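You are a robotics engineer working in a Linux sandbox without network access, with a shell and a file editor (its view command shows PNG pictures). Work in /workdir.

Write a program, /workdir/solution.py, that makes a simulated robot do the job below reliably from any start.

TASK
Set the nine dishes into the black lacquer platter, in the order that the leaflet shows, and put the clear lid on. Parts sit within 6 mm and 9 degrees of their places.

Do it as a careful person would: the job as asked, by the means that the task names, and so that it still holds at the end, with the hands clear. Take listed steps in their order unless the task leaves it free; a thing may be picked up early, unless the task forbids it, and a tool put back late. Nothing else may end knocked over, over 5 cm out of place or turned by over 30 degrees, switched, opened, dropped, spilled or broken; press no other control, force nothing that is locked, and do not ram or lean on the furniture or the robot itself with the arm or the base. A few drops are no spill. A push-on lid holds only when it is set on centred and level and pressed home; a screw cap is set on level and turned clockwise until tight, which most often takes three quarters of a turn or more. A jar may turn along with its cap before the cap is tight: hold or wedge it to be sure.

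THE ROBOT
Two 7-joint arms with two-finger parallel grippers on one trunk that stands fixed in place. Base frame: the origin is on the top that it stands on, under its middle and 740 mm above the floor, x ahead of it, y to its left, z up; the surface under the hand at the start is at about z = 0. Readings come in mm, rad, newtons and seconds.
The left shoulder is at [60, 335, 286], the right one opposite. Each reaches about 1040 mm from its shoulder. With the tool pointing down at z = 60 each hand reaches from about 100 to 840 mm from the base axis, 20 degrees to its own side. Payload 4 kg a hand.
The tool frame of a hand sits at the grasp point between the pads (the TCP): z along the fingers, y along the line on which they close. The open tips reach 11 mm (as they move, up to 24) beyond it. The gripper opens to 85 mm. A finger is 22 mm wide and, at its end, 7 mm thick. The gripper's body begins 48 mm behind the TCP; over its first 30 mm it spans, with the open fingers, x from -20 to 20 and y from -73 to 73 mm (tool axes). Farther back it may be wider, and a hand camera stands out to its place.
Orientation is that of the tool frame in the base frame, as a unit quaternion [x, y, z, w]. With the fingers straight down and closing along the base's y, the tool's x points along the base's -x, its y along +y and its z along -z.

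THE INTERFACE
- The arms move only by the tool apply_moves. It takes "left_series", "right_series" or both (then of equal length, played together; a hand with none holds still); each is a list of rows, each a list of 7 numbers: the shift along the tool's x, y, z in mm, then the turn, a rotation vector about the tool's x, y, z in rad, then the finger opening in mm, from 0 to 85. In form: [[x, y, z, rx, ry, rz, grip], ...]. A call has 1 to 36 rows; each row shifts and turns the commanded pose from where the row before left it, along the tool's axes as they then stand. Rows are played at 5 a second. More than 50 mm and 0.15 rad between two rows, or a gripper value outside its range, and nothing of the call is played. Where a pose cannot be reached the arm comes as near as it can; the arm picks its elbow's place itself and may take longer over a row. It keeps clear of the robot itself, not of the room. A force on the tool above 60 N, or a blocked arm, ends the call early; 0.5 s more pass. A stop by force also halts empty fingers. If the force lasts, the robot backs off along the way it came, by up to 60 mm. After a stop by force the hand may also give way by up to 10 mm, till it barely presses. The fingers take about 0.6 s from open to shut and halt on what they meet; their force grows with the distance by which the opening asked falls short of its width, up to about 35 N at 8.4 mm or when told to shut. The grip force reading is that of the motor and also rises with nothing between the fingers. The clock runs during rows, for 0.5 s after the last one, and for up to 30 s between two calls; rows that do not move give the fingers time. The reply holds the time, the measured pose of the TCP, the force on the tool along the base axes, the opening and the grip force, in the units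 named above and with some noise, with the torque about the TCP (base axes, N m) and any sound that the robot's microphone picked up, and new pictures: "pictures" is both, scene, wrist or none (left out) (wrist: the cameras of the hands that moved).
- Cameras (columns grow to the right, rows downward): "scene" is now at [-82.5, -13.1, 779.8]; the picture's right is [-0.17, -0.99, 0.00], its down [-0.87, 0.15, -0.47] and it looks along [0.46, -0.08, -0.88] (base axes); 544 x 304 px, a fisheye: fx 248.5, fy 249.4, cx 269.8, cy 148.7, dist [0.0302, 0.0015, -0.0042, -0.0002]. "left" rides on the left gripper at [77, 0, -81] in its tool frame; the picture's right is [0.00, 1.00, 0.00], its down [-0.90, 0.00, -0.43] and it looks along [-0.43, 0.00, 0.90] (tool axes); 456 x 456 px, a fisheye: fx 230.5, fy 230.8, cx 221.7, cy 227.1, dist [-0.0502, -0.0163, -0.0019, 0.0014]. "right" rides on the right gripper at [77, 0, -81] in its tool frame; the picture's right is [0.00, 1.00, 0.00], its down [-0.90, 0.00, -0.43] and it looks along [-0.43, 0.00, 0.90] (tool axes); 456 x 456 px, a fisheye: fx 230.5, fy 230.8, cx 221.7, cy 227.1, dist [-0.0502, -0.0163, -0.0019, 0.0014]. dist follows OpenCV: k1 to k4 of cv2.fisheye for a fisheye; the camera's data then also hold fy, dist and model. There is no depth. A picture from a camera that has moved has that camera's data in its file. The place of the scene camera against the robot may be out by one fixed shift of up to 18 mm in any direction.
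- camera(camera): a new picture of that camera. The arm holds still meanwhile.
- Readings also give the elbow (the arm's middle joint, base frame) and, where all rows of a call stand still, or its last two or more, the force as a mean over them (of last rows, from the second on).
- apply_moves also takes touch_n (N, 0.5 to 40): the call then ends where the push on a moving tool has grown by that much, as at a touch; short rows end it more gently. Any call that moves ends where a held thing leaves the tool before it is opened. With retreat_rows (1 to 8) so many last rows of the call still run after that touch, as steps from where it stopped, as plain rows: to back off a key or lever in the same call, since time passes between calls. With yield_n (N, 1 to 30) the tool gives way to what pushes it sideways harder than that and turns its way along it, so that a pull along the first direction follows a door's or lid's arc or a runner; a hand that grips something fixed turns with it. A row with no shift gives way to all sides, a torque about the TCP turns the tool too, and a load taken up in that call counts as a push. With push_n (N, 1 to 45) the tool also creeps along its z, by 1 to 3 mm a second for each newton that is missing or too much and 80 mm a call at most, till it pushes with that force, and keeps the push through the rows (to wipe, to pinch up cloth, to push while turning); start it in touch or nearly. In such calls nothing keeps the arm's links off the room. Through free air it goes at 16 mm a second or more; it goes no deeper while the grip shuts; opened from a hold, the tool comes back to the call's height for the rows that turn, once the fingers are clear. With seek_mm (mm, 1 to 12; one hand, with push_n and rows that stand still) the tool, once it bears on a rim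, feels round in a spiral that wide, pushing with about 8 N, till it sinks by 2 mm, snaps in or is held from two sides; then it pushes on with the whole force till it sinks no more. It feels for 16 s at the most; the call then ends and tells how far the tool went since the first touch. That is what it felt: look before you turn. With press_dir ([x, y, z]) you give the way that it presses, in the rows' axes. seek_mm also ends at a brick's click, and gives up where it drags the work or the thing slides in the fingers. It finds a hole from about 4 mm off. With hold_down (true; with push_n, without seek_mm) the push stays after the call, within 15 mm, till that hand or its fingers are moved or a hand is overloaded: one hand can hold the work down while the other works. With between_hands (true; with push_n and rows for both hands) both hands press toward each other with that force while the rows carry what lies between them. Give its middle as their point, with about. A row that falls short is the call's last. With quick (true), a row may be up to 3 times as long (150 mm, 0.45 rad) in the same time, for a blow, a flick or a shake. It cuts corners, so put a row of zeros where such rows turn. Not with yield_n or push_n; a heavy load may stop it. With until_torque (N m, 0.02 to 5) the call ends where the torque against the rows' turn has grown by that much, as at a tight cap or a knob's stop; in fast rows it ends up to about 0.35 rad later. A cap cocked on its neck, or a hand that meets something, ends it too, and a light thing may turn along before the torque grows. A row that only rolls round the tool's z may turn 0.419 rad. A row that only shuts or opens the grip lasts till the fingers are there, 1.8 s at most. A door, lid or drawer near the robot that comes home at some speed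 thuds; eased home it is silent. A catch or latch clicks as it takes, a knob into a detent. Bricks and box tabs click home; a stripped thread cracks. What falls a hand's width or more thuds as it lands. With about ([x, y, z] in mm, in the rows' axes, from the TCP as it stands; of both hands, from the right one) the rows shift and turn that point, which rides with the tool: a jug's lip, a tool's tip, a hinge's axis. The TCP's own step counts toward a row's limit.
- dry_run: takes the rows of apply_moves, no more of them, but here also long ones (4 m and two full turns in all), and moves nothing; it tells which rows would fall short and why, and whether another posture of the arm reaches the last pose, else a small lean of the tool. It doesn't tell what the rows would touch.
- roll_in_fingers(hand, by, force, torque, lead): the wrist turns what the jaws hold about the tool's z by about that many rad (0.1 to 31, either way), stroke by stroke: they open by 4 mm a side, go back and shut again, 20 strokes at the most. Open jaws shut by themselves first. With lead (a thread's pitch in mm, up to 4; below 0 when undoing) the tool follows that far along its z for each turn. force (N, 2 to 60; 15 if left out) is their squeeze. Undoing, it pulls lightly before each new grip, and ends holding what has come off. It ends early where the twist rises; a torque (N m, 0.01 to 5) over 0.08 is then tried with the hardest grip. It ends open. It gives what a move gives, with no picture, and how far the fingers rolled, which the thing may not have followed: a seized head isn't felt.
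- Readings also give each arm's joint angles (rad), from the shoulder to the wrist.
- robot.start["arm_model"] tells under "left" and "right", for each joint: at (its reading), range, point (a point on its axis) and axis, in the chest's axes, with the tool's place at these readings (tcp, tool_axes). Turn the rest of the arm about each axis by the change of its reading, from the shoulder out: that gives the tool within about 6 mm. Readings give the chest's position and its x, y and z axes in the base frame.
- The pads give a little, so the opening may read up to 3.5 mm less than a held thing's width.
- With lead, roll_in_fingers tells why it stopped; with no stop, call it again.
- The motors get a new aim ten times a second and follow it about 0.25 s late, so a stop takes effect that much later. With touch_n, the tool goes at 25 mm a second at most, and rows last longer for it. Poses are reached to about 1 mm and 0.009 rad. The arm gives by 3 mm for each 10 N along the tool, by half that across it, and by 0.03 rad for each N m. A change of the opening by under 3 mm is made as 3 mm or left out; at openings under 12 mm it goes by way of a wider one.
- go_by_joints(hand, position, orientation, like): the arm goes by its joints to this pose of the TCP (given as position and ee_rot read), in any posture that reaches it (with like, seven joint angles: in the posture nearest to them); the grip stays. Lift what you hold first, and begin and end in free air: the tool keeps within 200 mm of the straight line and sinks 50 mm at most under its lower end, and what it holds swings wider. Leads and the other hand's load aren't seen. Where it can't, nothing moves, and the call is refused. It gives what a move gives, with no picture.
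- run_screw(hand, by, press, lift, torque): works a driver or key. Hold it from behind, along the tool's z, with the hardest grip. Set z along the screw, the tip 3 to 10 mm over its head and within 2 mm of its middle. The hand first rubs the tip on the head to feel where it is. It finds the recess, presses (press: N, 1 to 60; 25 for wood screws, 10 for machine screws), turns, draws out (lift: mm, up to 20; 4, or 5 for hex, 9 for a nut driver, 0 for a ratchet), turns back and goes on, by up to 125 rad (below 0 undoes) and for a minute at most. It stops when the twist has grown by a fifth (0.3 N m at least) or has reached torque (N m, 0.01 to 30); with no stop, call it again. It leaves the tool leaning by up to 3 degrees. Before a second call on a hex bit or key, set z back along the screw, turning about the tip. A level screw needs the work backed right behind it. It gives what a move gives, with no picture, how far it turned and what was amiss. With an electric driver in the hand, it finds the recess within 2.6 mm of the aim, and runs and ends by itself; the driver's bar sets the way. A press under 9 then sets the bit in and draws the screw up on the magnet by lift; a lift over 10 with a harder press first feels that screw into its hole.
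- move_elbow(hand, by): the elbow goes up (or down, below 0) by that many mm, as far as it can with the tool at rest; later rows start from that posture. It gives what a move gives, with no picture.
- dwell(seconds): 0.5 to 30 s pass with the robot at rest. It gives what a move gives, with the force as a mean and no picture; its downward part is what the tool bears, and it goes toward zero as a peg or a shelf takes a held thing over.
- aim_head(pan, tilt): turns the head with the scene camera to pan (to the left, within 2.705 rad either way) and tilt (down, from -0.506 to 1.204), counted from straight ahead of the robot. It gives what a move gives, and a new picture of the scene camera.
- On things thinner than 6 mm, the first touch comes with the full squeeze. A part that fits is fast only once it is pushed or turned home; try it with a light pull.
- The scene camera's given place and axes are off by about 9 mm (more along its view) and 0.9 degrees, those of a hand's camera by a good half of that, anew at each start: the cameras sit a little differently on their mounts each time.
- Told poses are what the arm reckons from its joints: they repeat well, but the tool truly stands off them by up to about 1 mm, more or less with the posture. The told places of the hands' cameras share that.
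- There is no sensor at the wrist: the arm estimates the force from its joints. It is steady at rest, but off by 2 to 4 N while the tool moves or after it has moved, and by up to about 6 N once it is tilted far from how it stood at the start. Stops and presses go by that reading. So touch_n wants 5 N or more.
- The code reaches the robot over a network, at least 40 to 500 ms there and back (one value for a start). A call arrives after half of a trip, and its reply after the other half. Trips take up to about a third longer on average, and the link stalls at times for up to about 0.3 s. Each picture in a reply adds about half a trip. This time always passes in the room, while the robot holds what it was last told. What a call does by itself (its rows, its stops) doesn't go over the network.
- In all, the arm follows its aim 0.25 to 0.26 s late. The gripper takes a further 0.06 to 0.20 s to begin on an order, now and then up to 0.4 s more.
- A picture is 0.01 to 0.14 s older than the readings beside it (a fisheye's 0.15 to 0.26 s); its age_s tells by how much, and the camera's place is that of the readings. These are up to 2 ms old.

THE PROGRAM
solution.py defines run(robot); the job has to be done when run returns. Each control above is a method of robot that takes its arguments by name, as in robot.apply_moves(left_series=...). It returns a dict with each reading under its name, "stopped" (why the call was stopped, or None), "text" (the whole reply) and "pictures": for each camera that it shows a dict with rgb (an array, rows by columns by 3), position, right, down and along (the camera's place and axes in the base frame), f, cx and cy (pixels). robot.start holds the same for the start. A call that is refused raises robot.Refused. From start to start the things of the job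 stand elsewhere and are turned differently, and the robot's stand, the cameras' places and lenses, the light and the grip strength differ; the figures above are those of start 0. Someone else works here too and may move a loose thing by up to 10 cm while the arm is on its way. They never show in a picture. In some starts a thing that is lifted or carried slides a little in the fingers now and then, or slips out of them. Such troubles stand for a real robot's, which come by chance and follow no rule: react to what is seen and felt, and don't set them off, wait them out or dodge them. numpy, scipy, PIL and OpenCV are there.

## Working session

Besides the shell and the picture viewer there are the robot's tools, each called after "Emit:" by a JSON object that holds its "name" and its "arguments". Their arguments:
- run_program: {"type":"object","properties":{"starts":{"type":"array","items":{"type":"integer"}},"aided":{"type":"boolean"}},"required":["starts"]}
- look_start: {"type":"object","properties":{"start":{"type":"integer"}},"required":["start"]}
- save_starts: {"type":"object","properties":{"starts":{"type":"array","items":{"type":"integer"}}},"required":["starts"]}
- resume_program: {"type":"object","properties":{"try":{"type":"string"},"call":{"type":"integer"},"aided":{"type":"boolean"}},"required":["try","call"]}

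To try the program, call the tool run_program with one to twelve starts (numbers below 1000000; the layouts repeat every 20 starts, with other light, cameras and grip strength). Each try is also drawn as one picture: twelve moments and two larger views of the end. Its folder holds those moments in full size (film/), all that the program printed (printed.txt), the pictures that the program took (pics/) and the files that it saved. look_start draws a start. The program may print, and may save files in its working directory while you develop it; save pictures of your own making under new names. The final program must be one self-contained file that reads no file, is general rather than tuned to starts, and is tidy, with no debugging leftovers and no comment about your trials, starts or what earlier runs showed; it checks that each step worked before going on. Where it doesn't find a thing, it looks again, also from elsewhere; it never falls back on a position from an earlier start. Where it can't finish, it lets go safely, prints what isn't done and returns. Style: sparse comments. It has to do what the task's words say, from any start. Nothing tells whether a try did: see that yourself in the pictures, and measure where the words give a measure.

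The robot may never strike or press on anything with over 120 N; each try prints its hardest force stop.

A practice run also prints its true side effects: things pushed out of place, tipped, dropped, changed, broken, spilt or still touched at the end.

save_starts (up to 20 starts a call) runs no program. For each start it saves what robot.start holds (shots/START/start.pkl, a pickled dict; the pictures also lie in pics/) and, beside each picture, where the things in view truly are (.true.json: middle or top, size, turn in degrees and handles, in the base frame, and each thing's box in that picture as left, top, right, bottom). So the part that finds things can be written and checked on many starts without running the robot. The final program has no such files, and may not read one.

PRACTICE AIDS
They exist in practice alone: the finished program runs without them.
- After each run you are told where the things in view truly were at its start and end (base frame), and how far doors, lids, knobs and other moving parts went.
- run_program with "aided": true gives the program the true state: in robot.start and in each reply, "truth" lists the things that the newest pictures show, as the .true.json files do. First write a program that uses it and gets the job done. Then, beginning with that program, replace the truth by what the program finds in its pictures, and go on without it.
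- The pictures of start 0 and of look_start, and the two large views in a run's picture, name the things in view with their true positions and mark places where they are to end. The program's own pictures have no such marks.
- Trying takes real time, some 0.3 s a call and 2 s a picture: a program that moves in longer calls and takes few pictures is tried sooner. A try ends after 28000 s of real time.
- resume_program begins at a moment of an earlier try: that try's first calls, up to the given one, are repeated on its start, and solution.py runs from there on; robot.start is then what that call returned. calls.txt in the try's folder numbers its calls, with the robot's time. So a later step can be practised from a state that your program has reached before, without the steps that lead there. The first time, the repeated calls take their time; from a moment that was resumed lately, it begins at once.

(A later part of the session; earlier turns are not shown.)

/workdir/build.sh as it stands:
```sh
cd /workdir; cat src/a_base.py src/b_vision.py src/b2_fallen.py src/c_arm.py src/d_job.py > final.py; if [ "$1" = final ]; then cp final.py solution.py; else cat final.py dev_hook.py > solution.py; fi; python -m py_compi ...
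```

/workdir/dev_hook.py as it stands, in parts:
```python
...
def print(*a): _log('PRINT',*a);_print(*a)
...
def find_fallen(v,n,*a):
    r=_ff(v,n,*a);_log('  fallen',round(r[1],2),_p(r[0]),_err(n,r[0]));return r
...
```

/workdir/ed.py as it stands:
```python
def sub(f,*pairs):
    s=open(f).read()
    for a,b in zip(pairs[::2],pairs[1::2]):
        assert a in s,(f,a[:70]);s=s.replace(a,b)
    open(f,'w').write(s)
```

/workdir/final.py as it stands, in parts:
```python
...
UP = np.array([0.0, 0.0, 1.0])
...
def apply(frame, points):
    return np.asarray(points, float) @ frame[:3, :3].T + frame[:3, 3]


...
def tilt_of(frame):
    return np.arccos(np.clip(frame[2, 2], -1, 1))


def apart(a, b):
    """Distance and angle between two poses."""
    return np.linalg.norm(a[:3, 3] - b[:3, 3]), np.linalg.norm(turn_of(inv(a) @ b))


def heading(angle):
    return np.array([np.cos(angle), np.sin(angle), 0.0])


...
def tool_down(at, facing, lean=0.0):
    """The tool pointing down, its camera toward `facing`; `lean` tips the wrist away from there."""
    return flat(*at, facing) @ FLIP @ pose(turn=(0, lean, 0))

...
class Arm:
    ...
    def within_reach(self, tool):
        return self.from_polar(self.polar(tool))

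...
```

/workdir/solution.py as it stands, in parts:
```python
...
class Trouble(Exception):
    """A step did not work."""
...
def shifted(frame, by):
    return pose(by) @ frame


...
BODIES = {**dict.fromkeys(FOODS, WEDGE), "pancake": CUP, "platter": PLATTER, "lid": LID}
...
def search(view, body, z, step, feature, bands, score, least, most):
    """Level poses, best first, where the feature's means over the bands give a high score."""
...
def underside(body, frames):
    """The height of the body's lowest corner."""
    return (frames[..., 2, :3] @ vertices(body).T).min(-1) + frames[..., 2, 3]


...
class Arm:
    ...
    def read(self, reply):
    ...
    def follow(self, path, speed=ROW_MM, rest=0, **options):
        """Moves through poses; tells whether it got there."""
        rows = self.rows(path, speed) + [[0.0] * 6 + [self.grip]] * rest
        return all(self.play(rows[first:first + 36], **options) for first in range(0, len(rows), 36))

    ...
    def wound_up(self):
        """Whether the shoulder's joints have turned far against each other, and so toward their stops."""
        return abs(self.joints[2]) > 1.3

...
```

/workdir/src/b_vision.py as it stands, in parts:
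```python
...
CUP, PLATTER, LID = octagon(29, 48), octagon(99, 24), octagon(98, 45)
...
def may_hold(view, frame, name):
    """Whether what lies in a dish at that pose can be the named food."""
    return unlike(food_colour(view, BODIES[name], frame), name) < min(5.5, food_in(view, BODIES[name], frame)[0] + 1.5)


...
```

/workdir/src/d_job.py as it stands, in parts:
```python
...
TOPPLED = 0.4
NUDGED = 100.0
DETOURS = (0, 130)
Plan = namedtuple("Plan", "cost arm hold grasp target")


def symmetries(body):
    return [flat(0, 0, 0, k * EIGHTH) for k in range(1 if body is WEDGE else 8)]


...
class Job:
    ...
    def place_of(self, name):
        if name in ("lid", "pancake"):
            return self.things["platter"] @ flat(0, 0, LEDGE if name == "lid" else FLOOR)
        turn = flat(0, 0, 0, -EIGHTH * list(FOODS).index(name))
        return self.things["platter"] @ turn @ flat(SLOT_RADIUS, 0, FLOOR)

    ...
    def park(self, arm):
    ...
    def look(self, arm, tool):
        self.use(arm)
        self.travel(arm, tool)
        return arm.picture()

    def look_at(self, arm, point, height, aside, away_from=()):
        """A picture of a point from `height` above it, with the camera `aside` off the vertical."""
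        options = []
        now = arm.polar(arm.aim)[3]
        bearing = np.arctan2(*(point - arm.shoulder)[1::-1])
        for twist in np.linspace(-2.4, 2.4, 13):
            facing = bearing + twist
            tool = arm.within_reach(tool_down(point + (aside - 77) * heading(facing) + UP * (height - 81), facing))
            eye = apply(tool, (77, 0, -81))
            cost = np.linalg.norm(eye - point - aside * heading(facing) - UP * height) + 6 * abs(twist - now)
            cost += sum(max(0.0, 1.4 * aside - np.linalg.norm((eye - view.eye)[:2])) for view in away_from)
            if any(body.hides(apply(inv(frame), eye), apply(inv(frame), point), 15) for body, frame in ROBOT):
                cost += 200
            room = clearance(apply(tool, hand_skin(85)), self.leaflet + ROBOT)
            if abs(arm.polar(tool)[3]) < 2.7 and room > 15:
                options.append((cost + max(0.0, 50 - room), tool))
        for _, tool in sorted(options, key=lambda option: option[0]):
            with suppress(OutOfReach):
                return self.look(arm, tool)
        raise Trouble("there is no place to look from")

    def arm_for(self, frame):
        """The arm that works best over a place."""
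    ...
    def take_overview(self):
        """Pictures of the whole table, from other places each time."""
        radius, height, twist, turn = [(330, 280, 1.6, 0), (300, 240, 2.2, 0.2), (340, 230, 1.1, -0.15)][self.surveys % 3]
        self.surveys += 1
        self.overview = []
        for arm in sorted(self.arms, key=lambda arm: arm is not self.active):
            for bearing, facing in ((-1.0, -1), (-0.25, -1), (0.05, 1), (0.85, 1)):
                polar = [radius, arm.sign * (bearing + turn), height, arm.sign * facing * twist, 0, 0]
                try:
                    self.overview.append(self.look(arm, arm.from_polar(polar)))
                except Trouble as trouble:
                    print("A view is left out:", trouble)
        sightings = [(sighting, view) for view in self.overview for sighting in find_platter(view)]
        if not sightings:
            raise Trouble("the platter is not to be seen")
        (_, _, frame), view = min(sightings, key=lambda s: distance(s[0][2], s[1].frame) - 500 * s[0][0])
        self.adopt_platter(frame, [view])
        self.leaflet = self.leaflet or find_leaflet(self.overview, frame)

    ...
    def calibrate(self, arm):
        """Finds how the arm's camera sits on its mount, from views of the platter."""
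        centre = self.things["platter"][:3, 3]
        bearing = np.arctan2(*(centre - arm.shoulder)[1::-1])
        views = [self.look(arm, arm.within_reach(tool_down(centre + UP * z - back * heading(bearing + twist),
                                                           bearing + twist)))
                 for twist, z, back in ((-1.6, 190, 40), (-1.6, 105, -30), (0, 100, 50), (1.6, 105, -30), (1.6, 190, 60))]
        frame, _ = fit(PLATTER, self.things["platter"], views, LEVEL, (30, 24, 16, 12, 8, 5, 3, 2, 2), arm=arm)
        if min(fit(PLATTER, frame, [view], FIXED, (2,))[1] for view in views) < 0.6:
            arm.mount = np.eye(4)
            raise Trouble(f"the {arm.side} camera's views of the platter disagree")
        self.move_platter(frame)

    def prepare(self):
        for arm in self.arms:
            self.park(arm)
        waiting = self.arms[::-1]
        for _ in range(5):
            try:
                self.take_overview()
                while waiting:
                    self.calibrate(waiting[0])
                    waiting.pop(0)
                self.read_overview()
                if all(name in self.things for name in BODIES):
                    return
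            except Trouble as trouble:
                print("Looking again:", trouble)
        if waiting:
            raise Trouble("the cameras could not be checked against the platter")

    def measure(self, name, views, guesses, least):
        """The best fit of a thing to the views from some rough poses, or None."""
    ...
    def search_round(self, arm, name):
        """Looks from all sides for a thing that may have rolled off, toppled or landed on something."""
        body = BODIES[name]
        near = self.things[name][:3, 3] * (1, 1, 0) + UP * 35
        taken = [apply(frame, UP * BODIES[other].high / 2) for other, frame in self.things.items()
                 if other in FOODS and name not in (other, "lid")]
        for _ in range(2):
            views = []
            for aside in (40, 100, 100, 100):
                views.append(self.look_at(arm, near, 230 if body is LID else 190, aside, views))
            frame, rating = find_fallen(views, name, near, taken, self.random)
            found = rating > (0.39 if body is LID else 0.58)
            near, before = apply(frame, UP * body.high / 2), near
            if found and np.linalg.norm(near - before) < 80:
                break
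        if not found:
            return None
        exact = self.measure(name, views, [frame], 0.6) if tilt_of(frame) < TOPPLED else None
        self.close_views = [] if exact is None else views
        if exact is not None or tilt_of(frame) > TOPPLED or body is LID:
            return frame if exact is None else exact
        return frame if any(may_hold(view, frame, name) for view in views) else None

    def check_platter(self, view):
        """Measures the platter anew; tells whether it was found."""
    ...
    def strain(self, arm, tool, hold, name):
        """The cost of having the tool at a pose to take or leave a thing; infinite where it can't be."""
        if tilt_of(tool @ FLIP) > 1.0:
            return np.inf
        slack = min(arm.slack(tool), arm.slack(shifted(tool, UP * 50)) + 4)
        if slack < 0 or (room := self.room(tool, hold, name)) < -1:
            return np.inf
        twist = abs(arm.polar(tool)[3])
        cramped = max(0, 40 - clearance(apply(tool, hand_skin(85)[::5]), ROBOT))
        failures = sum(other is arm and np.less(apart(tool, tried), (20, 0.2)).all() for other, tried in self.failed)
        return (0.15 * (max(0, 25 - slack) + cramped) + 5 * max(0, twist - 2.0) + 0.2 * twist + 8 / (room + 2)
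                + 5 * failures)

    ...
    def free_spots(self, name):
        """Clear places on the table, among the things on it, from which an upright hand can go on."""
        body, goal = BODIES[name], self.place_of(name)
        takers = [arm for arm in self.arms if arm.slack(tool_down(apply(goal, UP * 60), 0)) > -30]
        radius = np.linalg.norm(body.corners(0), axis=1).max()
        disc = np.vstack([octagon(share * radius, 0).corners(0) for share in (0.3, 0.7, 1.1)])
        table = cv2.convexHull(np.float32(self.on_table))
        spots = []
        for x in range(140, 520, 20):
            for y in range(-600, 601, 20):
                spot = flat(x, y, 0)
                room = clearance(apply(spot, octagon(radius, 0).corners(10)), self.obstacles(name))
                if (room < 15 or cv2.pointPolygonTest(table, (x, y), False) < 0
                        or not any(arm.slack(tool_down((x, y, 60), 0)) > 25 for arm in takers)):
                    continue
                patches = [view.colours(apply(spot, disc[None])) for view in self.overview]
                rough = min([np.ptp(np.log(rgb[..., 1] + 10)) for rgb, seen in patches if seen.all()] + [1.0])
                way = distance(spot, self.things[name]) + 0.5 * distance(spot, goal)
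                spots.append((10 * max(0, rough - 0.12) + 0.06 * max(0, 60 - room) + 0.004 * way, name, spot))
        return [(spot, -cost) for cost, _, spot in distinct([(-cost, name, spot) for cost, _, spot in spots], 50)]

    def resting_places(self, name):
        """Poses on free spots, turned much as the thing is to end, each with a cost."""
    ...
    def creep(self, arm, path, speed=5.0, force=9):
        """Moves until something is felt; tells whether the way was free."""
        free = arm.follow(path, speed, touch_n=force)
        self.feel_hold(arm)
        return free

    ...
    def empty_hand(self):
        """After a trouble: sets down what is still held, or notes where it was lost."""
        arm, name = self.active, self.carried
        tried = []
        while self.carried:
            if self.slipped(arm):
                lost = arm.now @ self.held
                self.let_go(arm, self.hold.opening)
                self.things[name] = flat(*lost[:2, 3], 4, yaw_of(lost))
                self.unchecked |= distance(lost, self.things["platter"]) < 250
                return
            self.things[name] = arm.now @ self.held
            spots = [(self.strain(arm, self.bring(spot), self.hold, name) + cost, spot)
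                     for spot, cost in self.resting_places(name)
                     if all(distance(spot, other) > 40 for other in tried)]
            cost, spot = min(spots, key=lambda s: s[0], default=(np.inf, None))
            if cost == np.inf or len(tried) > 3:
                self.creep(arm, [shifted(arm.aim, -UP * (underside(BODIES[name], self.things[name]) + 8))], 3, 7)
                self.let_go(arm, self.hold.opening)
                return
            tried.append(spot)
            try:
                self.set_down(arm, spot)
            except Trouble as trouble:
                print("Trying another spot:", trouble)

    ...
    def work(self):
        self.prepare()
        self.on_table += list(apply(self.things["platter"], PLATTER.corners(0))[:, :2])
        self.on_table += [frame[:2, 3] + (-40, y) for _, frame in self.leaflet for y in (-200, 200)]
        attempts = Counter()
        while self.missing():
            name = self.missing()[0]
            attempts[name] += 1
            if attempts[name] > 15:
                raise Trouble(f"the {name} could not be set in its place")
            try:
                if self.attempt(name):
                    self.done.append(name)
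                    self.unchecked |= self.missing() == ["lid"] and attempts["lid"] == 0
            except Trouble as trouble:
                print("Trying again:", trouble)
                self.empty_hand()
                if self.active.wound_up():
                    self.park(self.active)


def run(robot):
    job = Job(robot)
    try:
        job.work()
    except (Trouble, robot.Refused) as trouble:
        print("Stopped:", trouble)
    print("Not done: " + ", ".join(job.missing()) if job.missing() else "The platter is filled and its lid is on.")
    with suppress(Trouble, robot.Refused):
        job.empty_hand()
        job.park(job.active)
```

```bash
cd /workdir && sh build.sh final && awk 'length>120{print FILENAME": "FNR": "length}' src/*.py; wc -l solution.py; python -m pyflakes solution.py 2>&1 | head; grep -n "#" solution.py | grep -v -- "-----"; grep -h PRINT runs/021*/debug.txt | cut -c8- | sort | uniq -c | sort -rn | head -20; grep -h -E "fallen|unwind" runs/021*/debug.txt | cut -c1-150 | head -30
```

```text
src/d_job.py: 210: 122
src/d_job.py: 255: 122
src/d_job.py: 386: 121
1479 solution.py
python3.13: No module named pyflakes
151:# The robot's own parts on the table: the camera mast with its foot and bracket, and the arms' bases.
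155:# The leaflet's order: clockwise from the far side, then the middle.
331:# How freely a fit may shift and turn a body about the middle of its top, or a camera on its mount.
796:# A way to hold a body: width across the pads, opening to go over it, places for the pads, ways to face, cost.
      5 PRINT The platter is filled and its lid is on.
      3 PRINT Trying again: the lid slipped out
      3 PRINT Trying again: the egg white slipped out
      3 PRINT Trying again: the carrot slipped out
      2 PRINT Trying again: the pancake slipped out
      2 PRINT Trying again: the egg yolk slipped out
      1 PRINT Trying again: the mushroom slipped out
      1 PRINT Trying again: the beef slipped out
  28.7 unwind right [1.105, -0.094, 2.244, 1.831, 0.077, 1.253, -0.033] [-1.031, 0.073, 0.131, 1.806, -0.009, 1.262, 0.016] (np.float64(0.420791068894
 240.0 unwind right [-2.238, 0.461, -1.555, 1.768, 0.476, 1.391, -0.553] [-1.161, 0.077, -0.007, 1.803, 0.003, 1.26, 0.003] (np.float64(0.307644383122
 274.6   fallen 0.72 [ 319.3 -190.1   41. ] yaw 64.1 tilt 172.9  ERR [ 0.7  0.9 -0.9] -27.9 tilt 180
 338.7   fallen 0.73 [259.2 133.9  29.5] yaw -77.9 tilt 89.2  ERR [ 0.2  1.6 -0.3] 68.1 tilt 90
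 968.5   fallen 0.75 [506.3 228.3  28.2] yaw 159.8 tilt 94.4  ERR [-1.7  0.1 -1.1] 58.8 tilt 95
1248.3   fallen 0.45 [ 385.  -267.3   28.2] yaw 101.0 tilt 10.3  ERR [0.3 0.5 0.2] 1.0 tilt 11
  13.3 unwind left [0.019, 0.147, 1.347, 1.829, -0.148, 1.283, 0.215] [-1.026, 0.077, 0.138, 1.805, -0.009, 1.264, 0.014] (np.float64(0.23553796456704
 425.1   fallen 0.76 [422.2  -7.1   7.8] yaw 137.8 tilt 7.5  ERR [-0.8 -0.9 -0.3] 0.8 tilt 0
 775.8   fallen 0.69 [ 331.9 -305.3   40.3] yaw 31.4 tilt 0.8  ERR [ 0.2 -1.1 -1.7] -0.6 tilt 0
 942.3   fallen 0.5 [ 343.1 -262.1   27.3] yaw -3.8 tilt 14.4  ERR [-0.1 -0.4 -0.3] 0.2 tilt 17
 126.2 unwind right [-2.253, 0.422, -1.513, 1.778, 0.433, 1.356, -0.499] [-1.145, 0.079, 0.01, 1.801, 0.0, 1.265, 0.005] (np.float64(0.200367534263334
 773.7 unwind left [0.012, 0.141, 1.342, 1.829, -0.143, 1.285, 0.213] [-1.019, 0.077, 0.152, 1.805, -0.016, 1.264, 0.021] (np.float64(0.30368570804761
 851.5   fallen 0.43 [ 360.6 -106.3   29.9] yaw -24.7 tilt 17.0  ERR [-0.4  0.3  0.9] 1.3 tilt 17
 439.1 unwind left [0.061, 0.216, 1.47, 1.834, -0.227, 1.293, 0.321] [-1.014, 0.073, 0.152, 1.808, -0.009, 1.26, 0.016] (np.float64(0.775796614504919)
 666.1   fallen 0.67 [121.7 -88.1  29.8] yaw 78.5 tilt 89.3  ERR [0.6 0.3 1. ] -0.5 tilt 90
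 703.7   fallen 0.68 [121.2 -88.   30. ] yaw 34.2 tilt 89.5  ERR [0.2 0.4 1.2] 0.2 tilt 90
  35.3 unwind right [1.065, -0.089, 2.201, 1.824, 0.079, 1.265, -0.035] [-0.979, 0.073, 0.188, 1.808, -0.01, 1.262, 0.023] (np.float64(0.5076682889371
 246.9   fallen 0.67 [372.  -12.3  13.3] yaw -67.8 tilt 44.0  ERR [ 0.4  2.  -0.5] 8.2 tilt 44
 280.9   fallen 0.66 [371.6 -13.3  15.5] yaw -68.7 tilt 47.3  ERR [0.5 1.5 1. ] 7.3 tilt 44
 379.8 unwind right [-2.143, 0.787, -1.866, 1.768, 0.745, 1.639, -0.922] [-1.148, 0.08, 0.009, 1.799, 0.002, 1.267, 0.005] (np.float64(0.1425420890164
 761.7   fallen 0.74 [129.8 -40.7   1.3] yaw -42.4 tilt 1.8  ERR [-1.  -0.1  1.2] -0.4 tilt 0
 821.7   fallen 0.71 [267.8 -28.9  27.6] yaw 115.7 tilt 88.4  ERR [-0.4  1.5  0.1] 0.7 tilt 90
```

View /workdir/runs/021_start11/film.png

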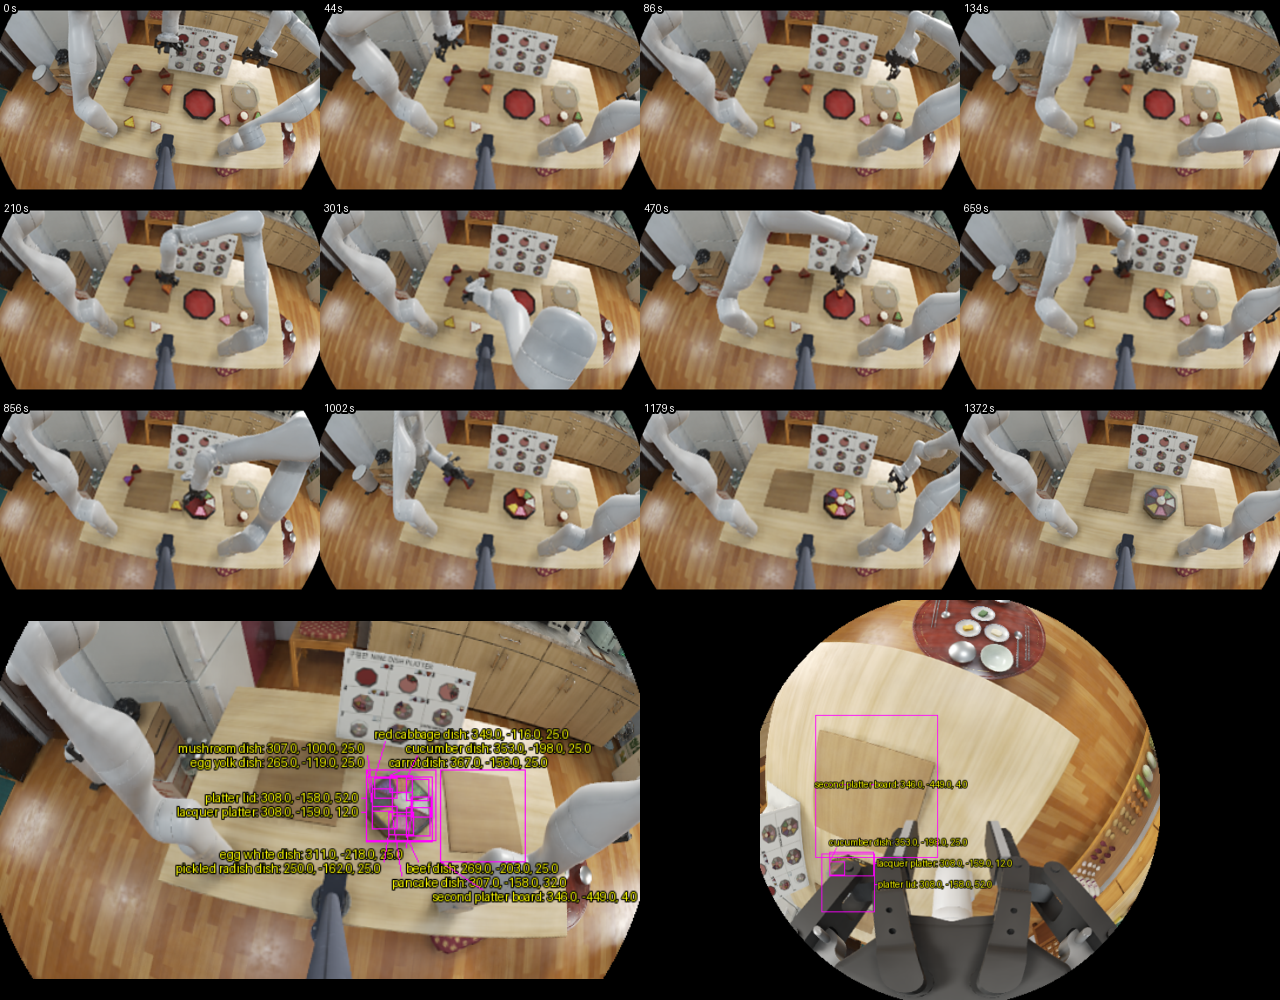

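Emit:
{"name": "look_start", "arguments": {"start": 22}}

```text
clock: 0.0
left_position: [515.8, 173.8, 256.5]
left_ee_rot: [-0.001, 1.0, 0.0, 0.001]
left_contact_force: [0.0, 0.0, 0.0]
left_wrist_torque: [0.0, 0.0, 0.0]
left_grip_width: 85.2
left_grip_force: 0.2
left_joint angles: [-0.113, 0.555, -0.737, 1.422, 0.375, 1.306, 2.494]
left_elbow: [275.9, 362.1, 646.1]
right_position: [487.2, -240.2, 275.7]
right_ee_rot: [0.0, 1.0, 0.0, 0.0]
right_contact_force: [0.0, 0.0, 0.0]
right_wrist_torque: [0.0, 0.0, 0.0]
right_grip_width: 85.2
right_grip_force: 0.0
right_joint angles: [-0.466, 0.55, -1.087, 1.529, 0.492, 1.361, 2.478]
right_elbow: [248.0, -435.3, 647.9]
chest position: [0.1, 0.1, 285.7]
chest axes: [[1.0, 0.0, 0.0], [0.0, 1.0, 0.0], [0.0, 0.0, 1.0]]
head pan, tilt: [0.192, 1.115]
pictures: runs/022_start22/pics/000_scene.png, runs/022_start22/pics/000_right.png, runs/022_start22/pics/000_left.png
```

```bash
cd /workdir && cat > e4.py <<'E'
from ed import sub
sub('src/d_job.py',
'''        radius, height, twist, turn = [(330, 280, 1.6, 0), (300, 240, 2.2, 0.2), (340, 230, 1.1, -0.15)][self.surveys % 3]
''','''        radius, height, twist, turn = SURVEYS[self.surveys % len(SURVEYS)]
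''',
'DETOURS = (0, 130)\n','DETOURS = (0, 130)\nSURVEYS = ((330, 280, 1.6, 0), (300, 240, 2.2, 0.2), (340, 230, 1.1, -0.15))\n',
'''        views = [self.look(arm, arm.within_reach(tool_down(centre + UP * z - back * heading(bearing + twist),
                                                           bearing + twist)))
                 for twist, z, back in ((-1.6, 190, 40), (-1.6, 105, -30), (0, 100, 50), (1.6, 105, -30), (1.6, 190, 60))]
''','''        views = []
        for twist, height, back in ((-1.6, 190, 40), (-1.6, 105, -30), (0, 100, 50), (1.6, 105, -30), (1.6, 190, 60)):
            tool = tool_down(centre + UP * height - back * heading(bearing + twist), bearing + twist)
            views.append(self.look(arm, arm.within_reach(tool)))
''',
'''        failures = sum(other is arm and np.less(apart(tool, tried), (20, 0.2)).all() for other, tried in self.failed)
''','''        failures = sum(other is arm and np.less(apart(tool, tried), (20, 0.2)).all() for other, tried in self.failed)
''',
'''        for _ in range(2):
            views = []
            for aside in (40, 100, 100, 100):
                views.append(self.look_at(arm, near, 230 if body is LID else 190, aside, views))
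            frame, rating = find_fallen(views, name, near, taken, self.random)
            found = rating > (0.39 if body is LID else 0.58)
            near, before = apply(frame, UP * body.high / 2), near
            if found and np.linalg.norm(near - before) < 80:
                break
        if not found:
            return None
        exact = self.measure(name, views, [frame], 0.6) if tilt_of(frame) < TOPPLED else None
        self.close_views = [] if exact is None else views
        if exact is not None or tilt_of(frame) > TOPPLED or body is LID:
            return frame if exact is None else exact
        return frame if any(may_hold(view, frame, name) for view in views) else None
''','''        for _ in range(2):
            views = []
            for aside in (40, 100, 100, 100):
                views.append(self.look_at(arm, near, 230 if body is LID else 190, aside, views))
            frame, rating = find_fallen(views, name, near, taken, self.random)
            found = rating > (0.39 if body is LID else 0.58)
            near, before = apply(frame, UP * body.high / 2), near
            if found and np.linalg.norm(near - before) < 80:
                break
        self.close_views = []
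        if not found or tilt_of(frame) > TOPPLED:
            return frame if found else None
        exact = self.measure(name, views, [frame], 0.6)
        if exact is not None:
            self.close_views = views
            return exact
        return frame if body is LID or any(may_hold(view, frame, name) for view in views) else None
''')
E
python e4.py; awk 'length>120{print FILENAME": "FNR": "$0}' src/*.py; ls -t pics | head -5
```

```text
src/d_job.py: 389:         targets = [(self.place_of(name) @ turn, 0) for turn in symmetries(body)] if direct else self.resting_places(name)
```

View /workdir/runs/022_start22/pics/000_scene.png

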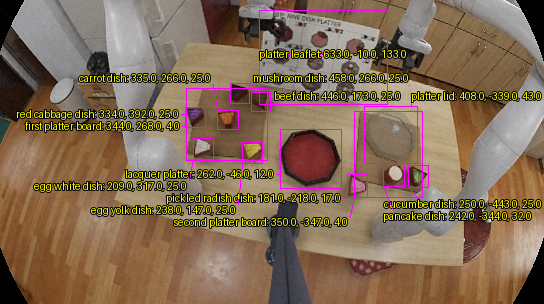

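View /workdir/runs/022_start22/pics/000_right.png

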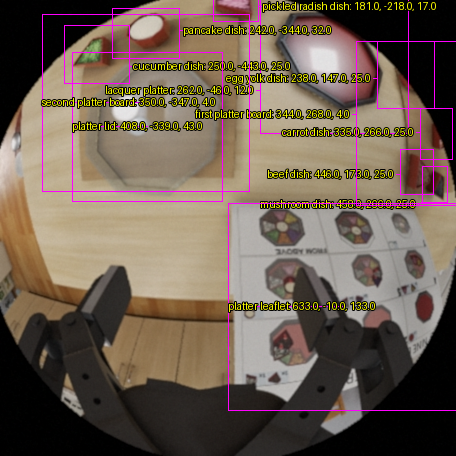

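```bash
cd /workdir && ls -tr v | tr '\n' ' '; grep -l -i leaflet *.py | tr '\n' ' '; ls runs | head -12 | tr '\n' ' '
```

```text
s0_scene.png s0_left.png s0_right.png sc0.png sc1.png leaf.png close.png z1.png z2.png b.png a.png fallen.png ff1.png ff0.png ff3.png ff2.png ff4.png x.png dev_hook.py e2.py final.py probe3.py solution.py t10.py t7.py t8.py 002_start1 003_start0 004_start0 005_start0 005_start17 005_start4 005_start5 006_start0 007_start0 007_start17 007_start4 008_start0 
```

View /workdir/v/leaf.png

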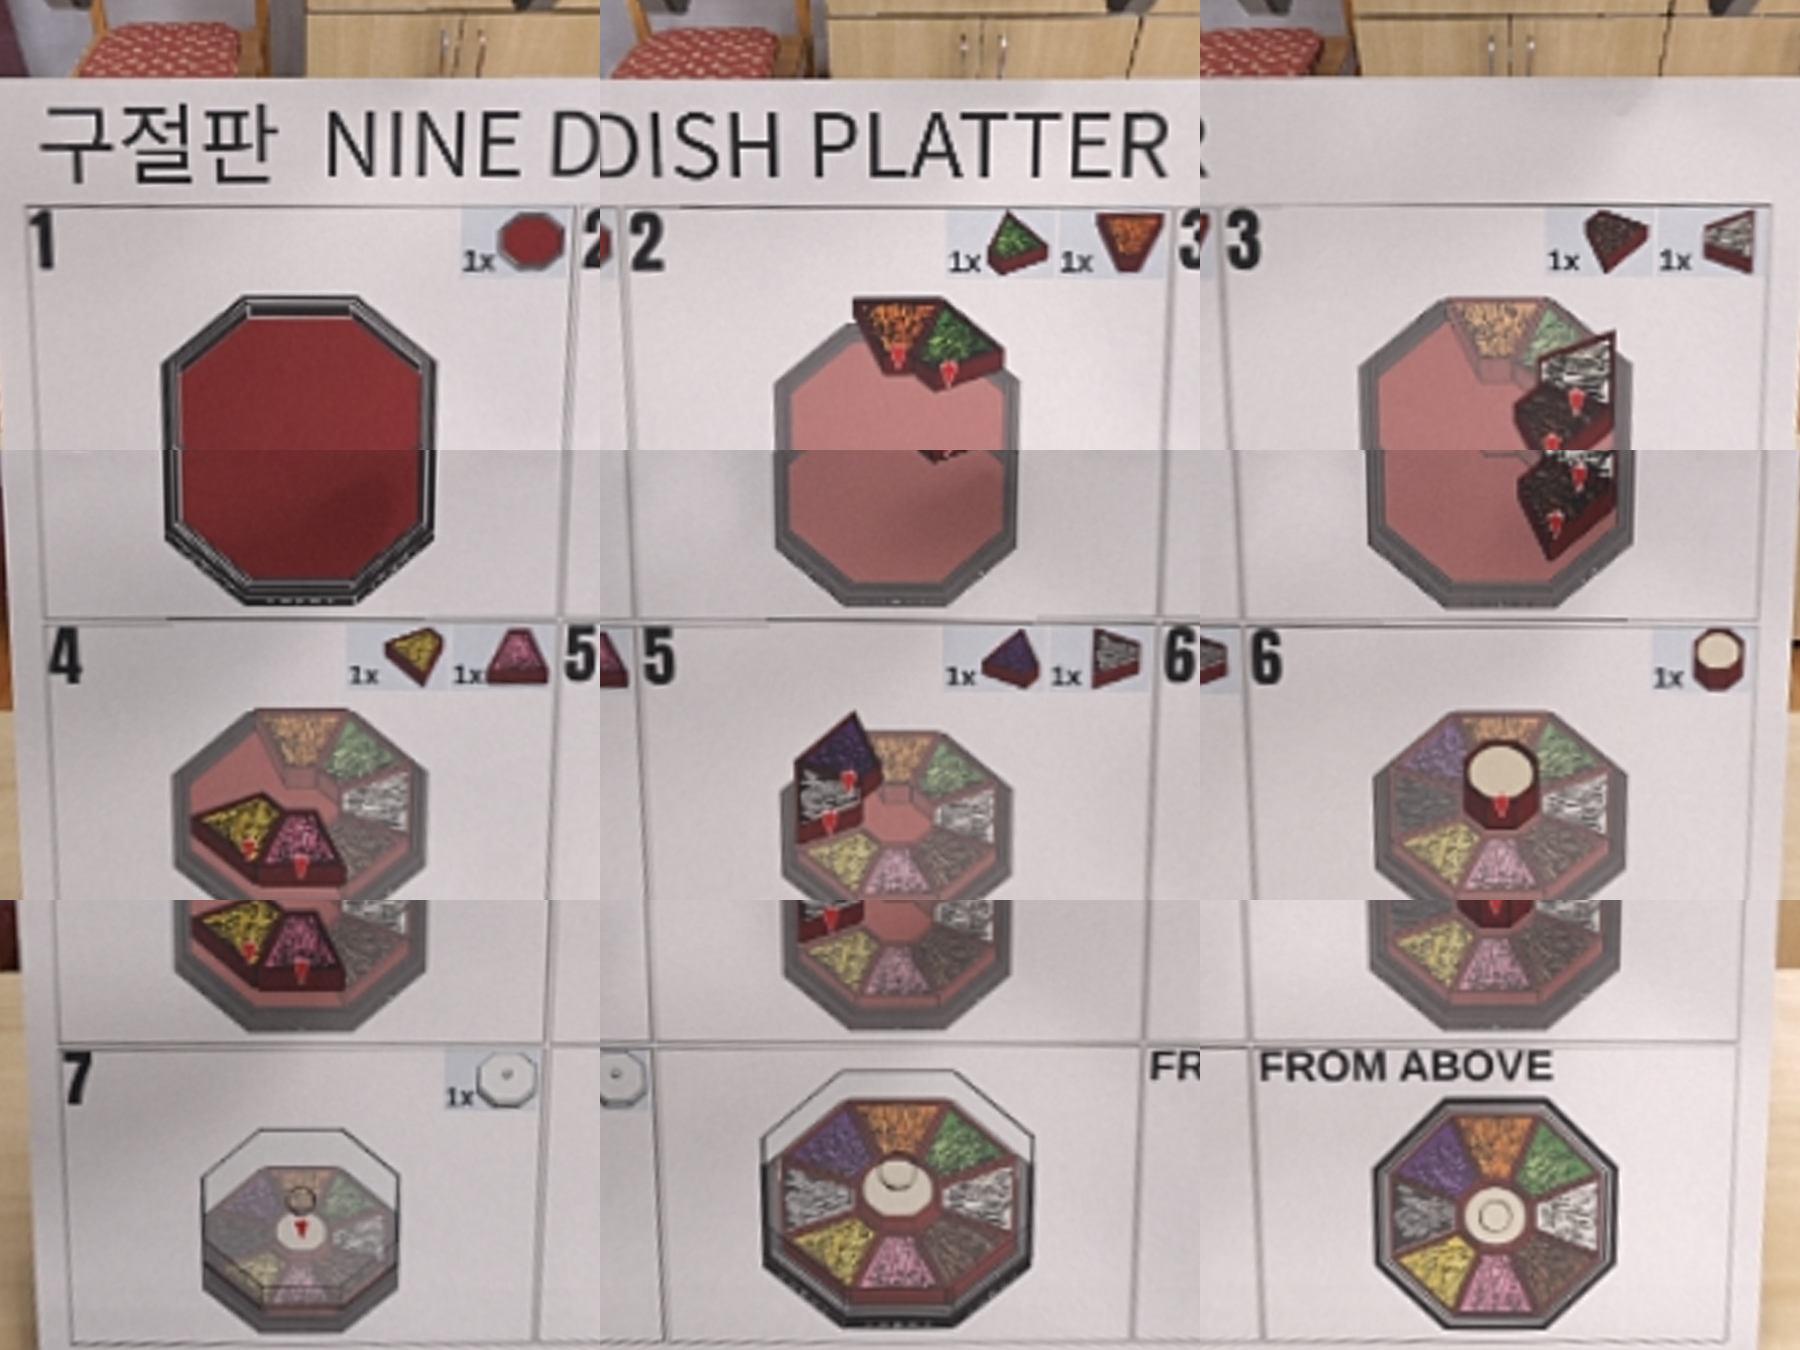

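```bash
cd /workdir && cat > e5.py <<'E'
from ed import sub
sub('src/d_job.py',
'''        body = BODIES[name]
        targets = [(self.place_of(name) @ turn, 0) for turn in symmetries(body)] if direct else self.resting_places(name)
''','''        body, goal = BODIES[name], self.place_of(name)
        targets = [(goal @ turn, 0) for turn in symmetries(body)] if direct else self.resting_places(name)
''',
'''            views.append(self.look(arm, arm.within_reach(tool)))
''','''            with suppress(OutOfReach):
                views.append(self.look(arm, arm.within_reach(tool)))
        if len(views) < 4:
            raise Trouble(f"the {arm.side} hand can't get round the platter")
''',
'''        for arm in self.arms:
            self.park(arm)
        waiting = self.arms[::-1]
        for _ in range(5):
            try:
                self.take_overview()
''','''        waiting = self.arms[::-1]
        for _ in range(5):
            try:
                for arm in self.arms:
                    self.park(arm)
                self.take_overview()
''',
'''                self.creep(arm, [shifted(arm.aim, -UP * (underside(BODIES[name], self.things[name]) + 8))], 3, 7)
''','''                arm.follow([shifted(arm.aim, -UP * (underside(BODIES[name], self.things[name]) + 8))], 3, touch_n=7)
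''',
'''                if self.active.wound_up():
                    self.park(self.active)
''','''                if self.active.wound_up():
                    with suppress(Trouble):
                        self.park(self.active)
''',
'''        job.empty_hand()
        job.park(job.active)''','''        job.empty_hand()
        job.park(job.active or job.arms[0])''')
E
python e5.py; sh build.sh final; awk 'length>120{print FILENAME": "FNR}' solution.py; python - <<'E'
import ast,re
s=open('/workdir/solution.py').read();t=ast.parse(s)
names=[n.name for n in ast.walk(t) if isinstance(n,(ast.FunctionDef,ast.ClassDef))]+[x.id for n in t.body if isinstance(n,ast.Assign) for y in n.targets for x in ast.walk(y) if isinstance(x,ast.Name)]+[a.asname or a.name for n in t.body if isinstance(n,(ast.Import,ast.ImportFrom)) for a in n.names]
print('unused',[n for n in names if len(re.findall(r'\b'+n+r'\b',s))<2]); print([w for w in ('truth','open(','pickle\\b','debug') if re.search(re.escape(w) if '(' in w else w,s)])
E
```

```text
unused ['run']
[]
```

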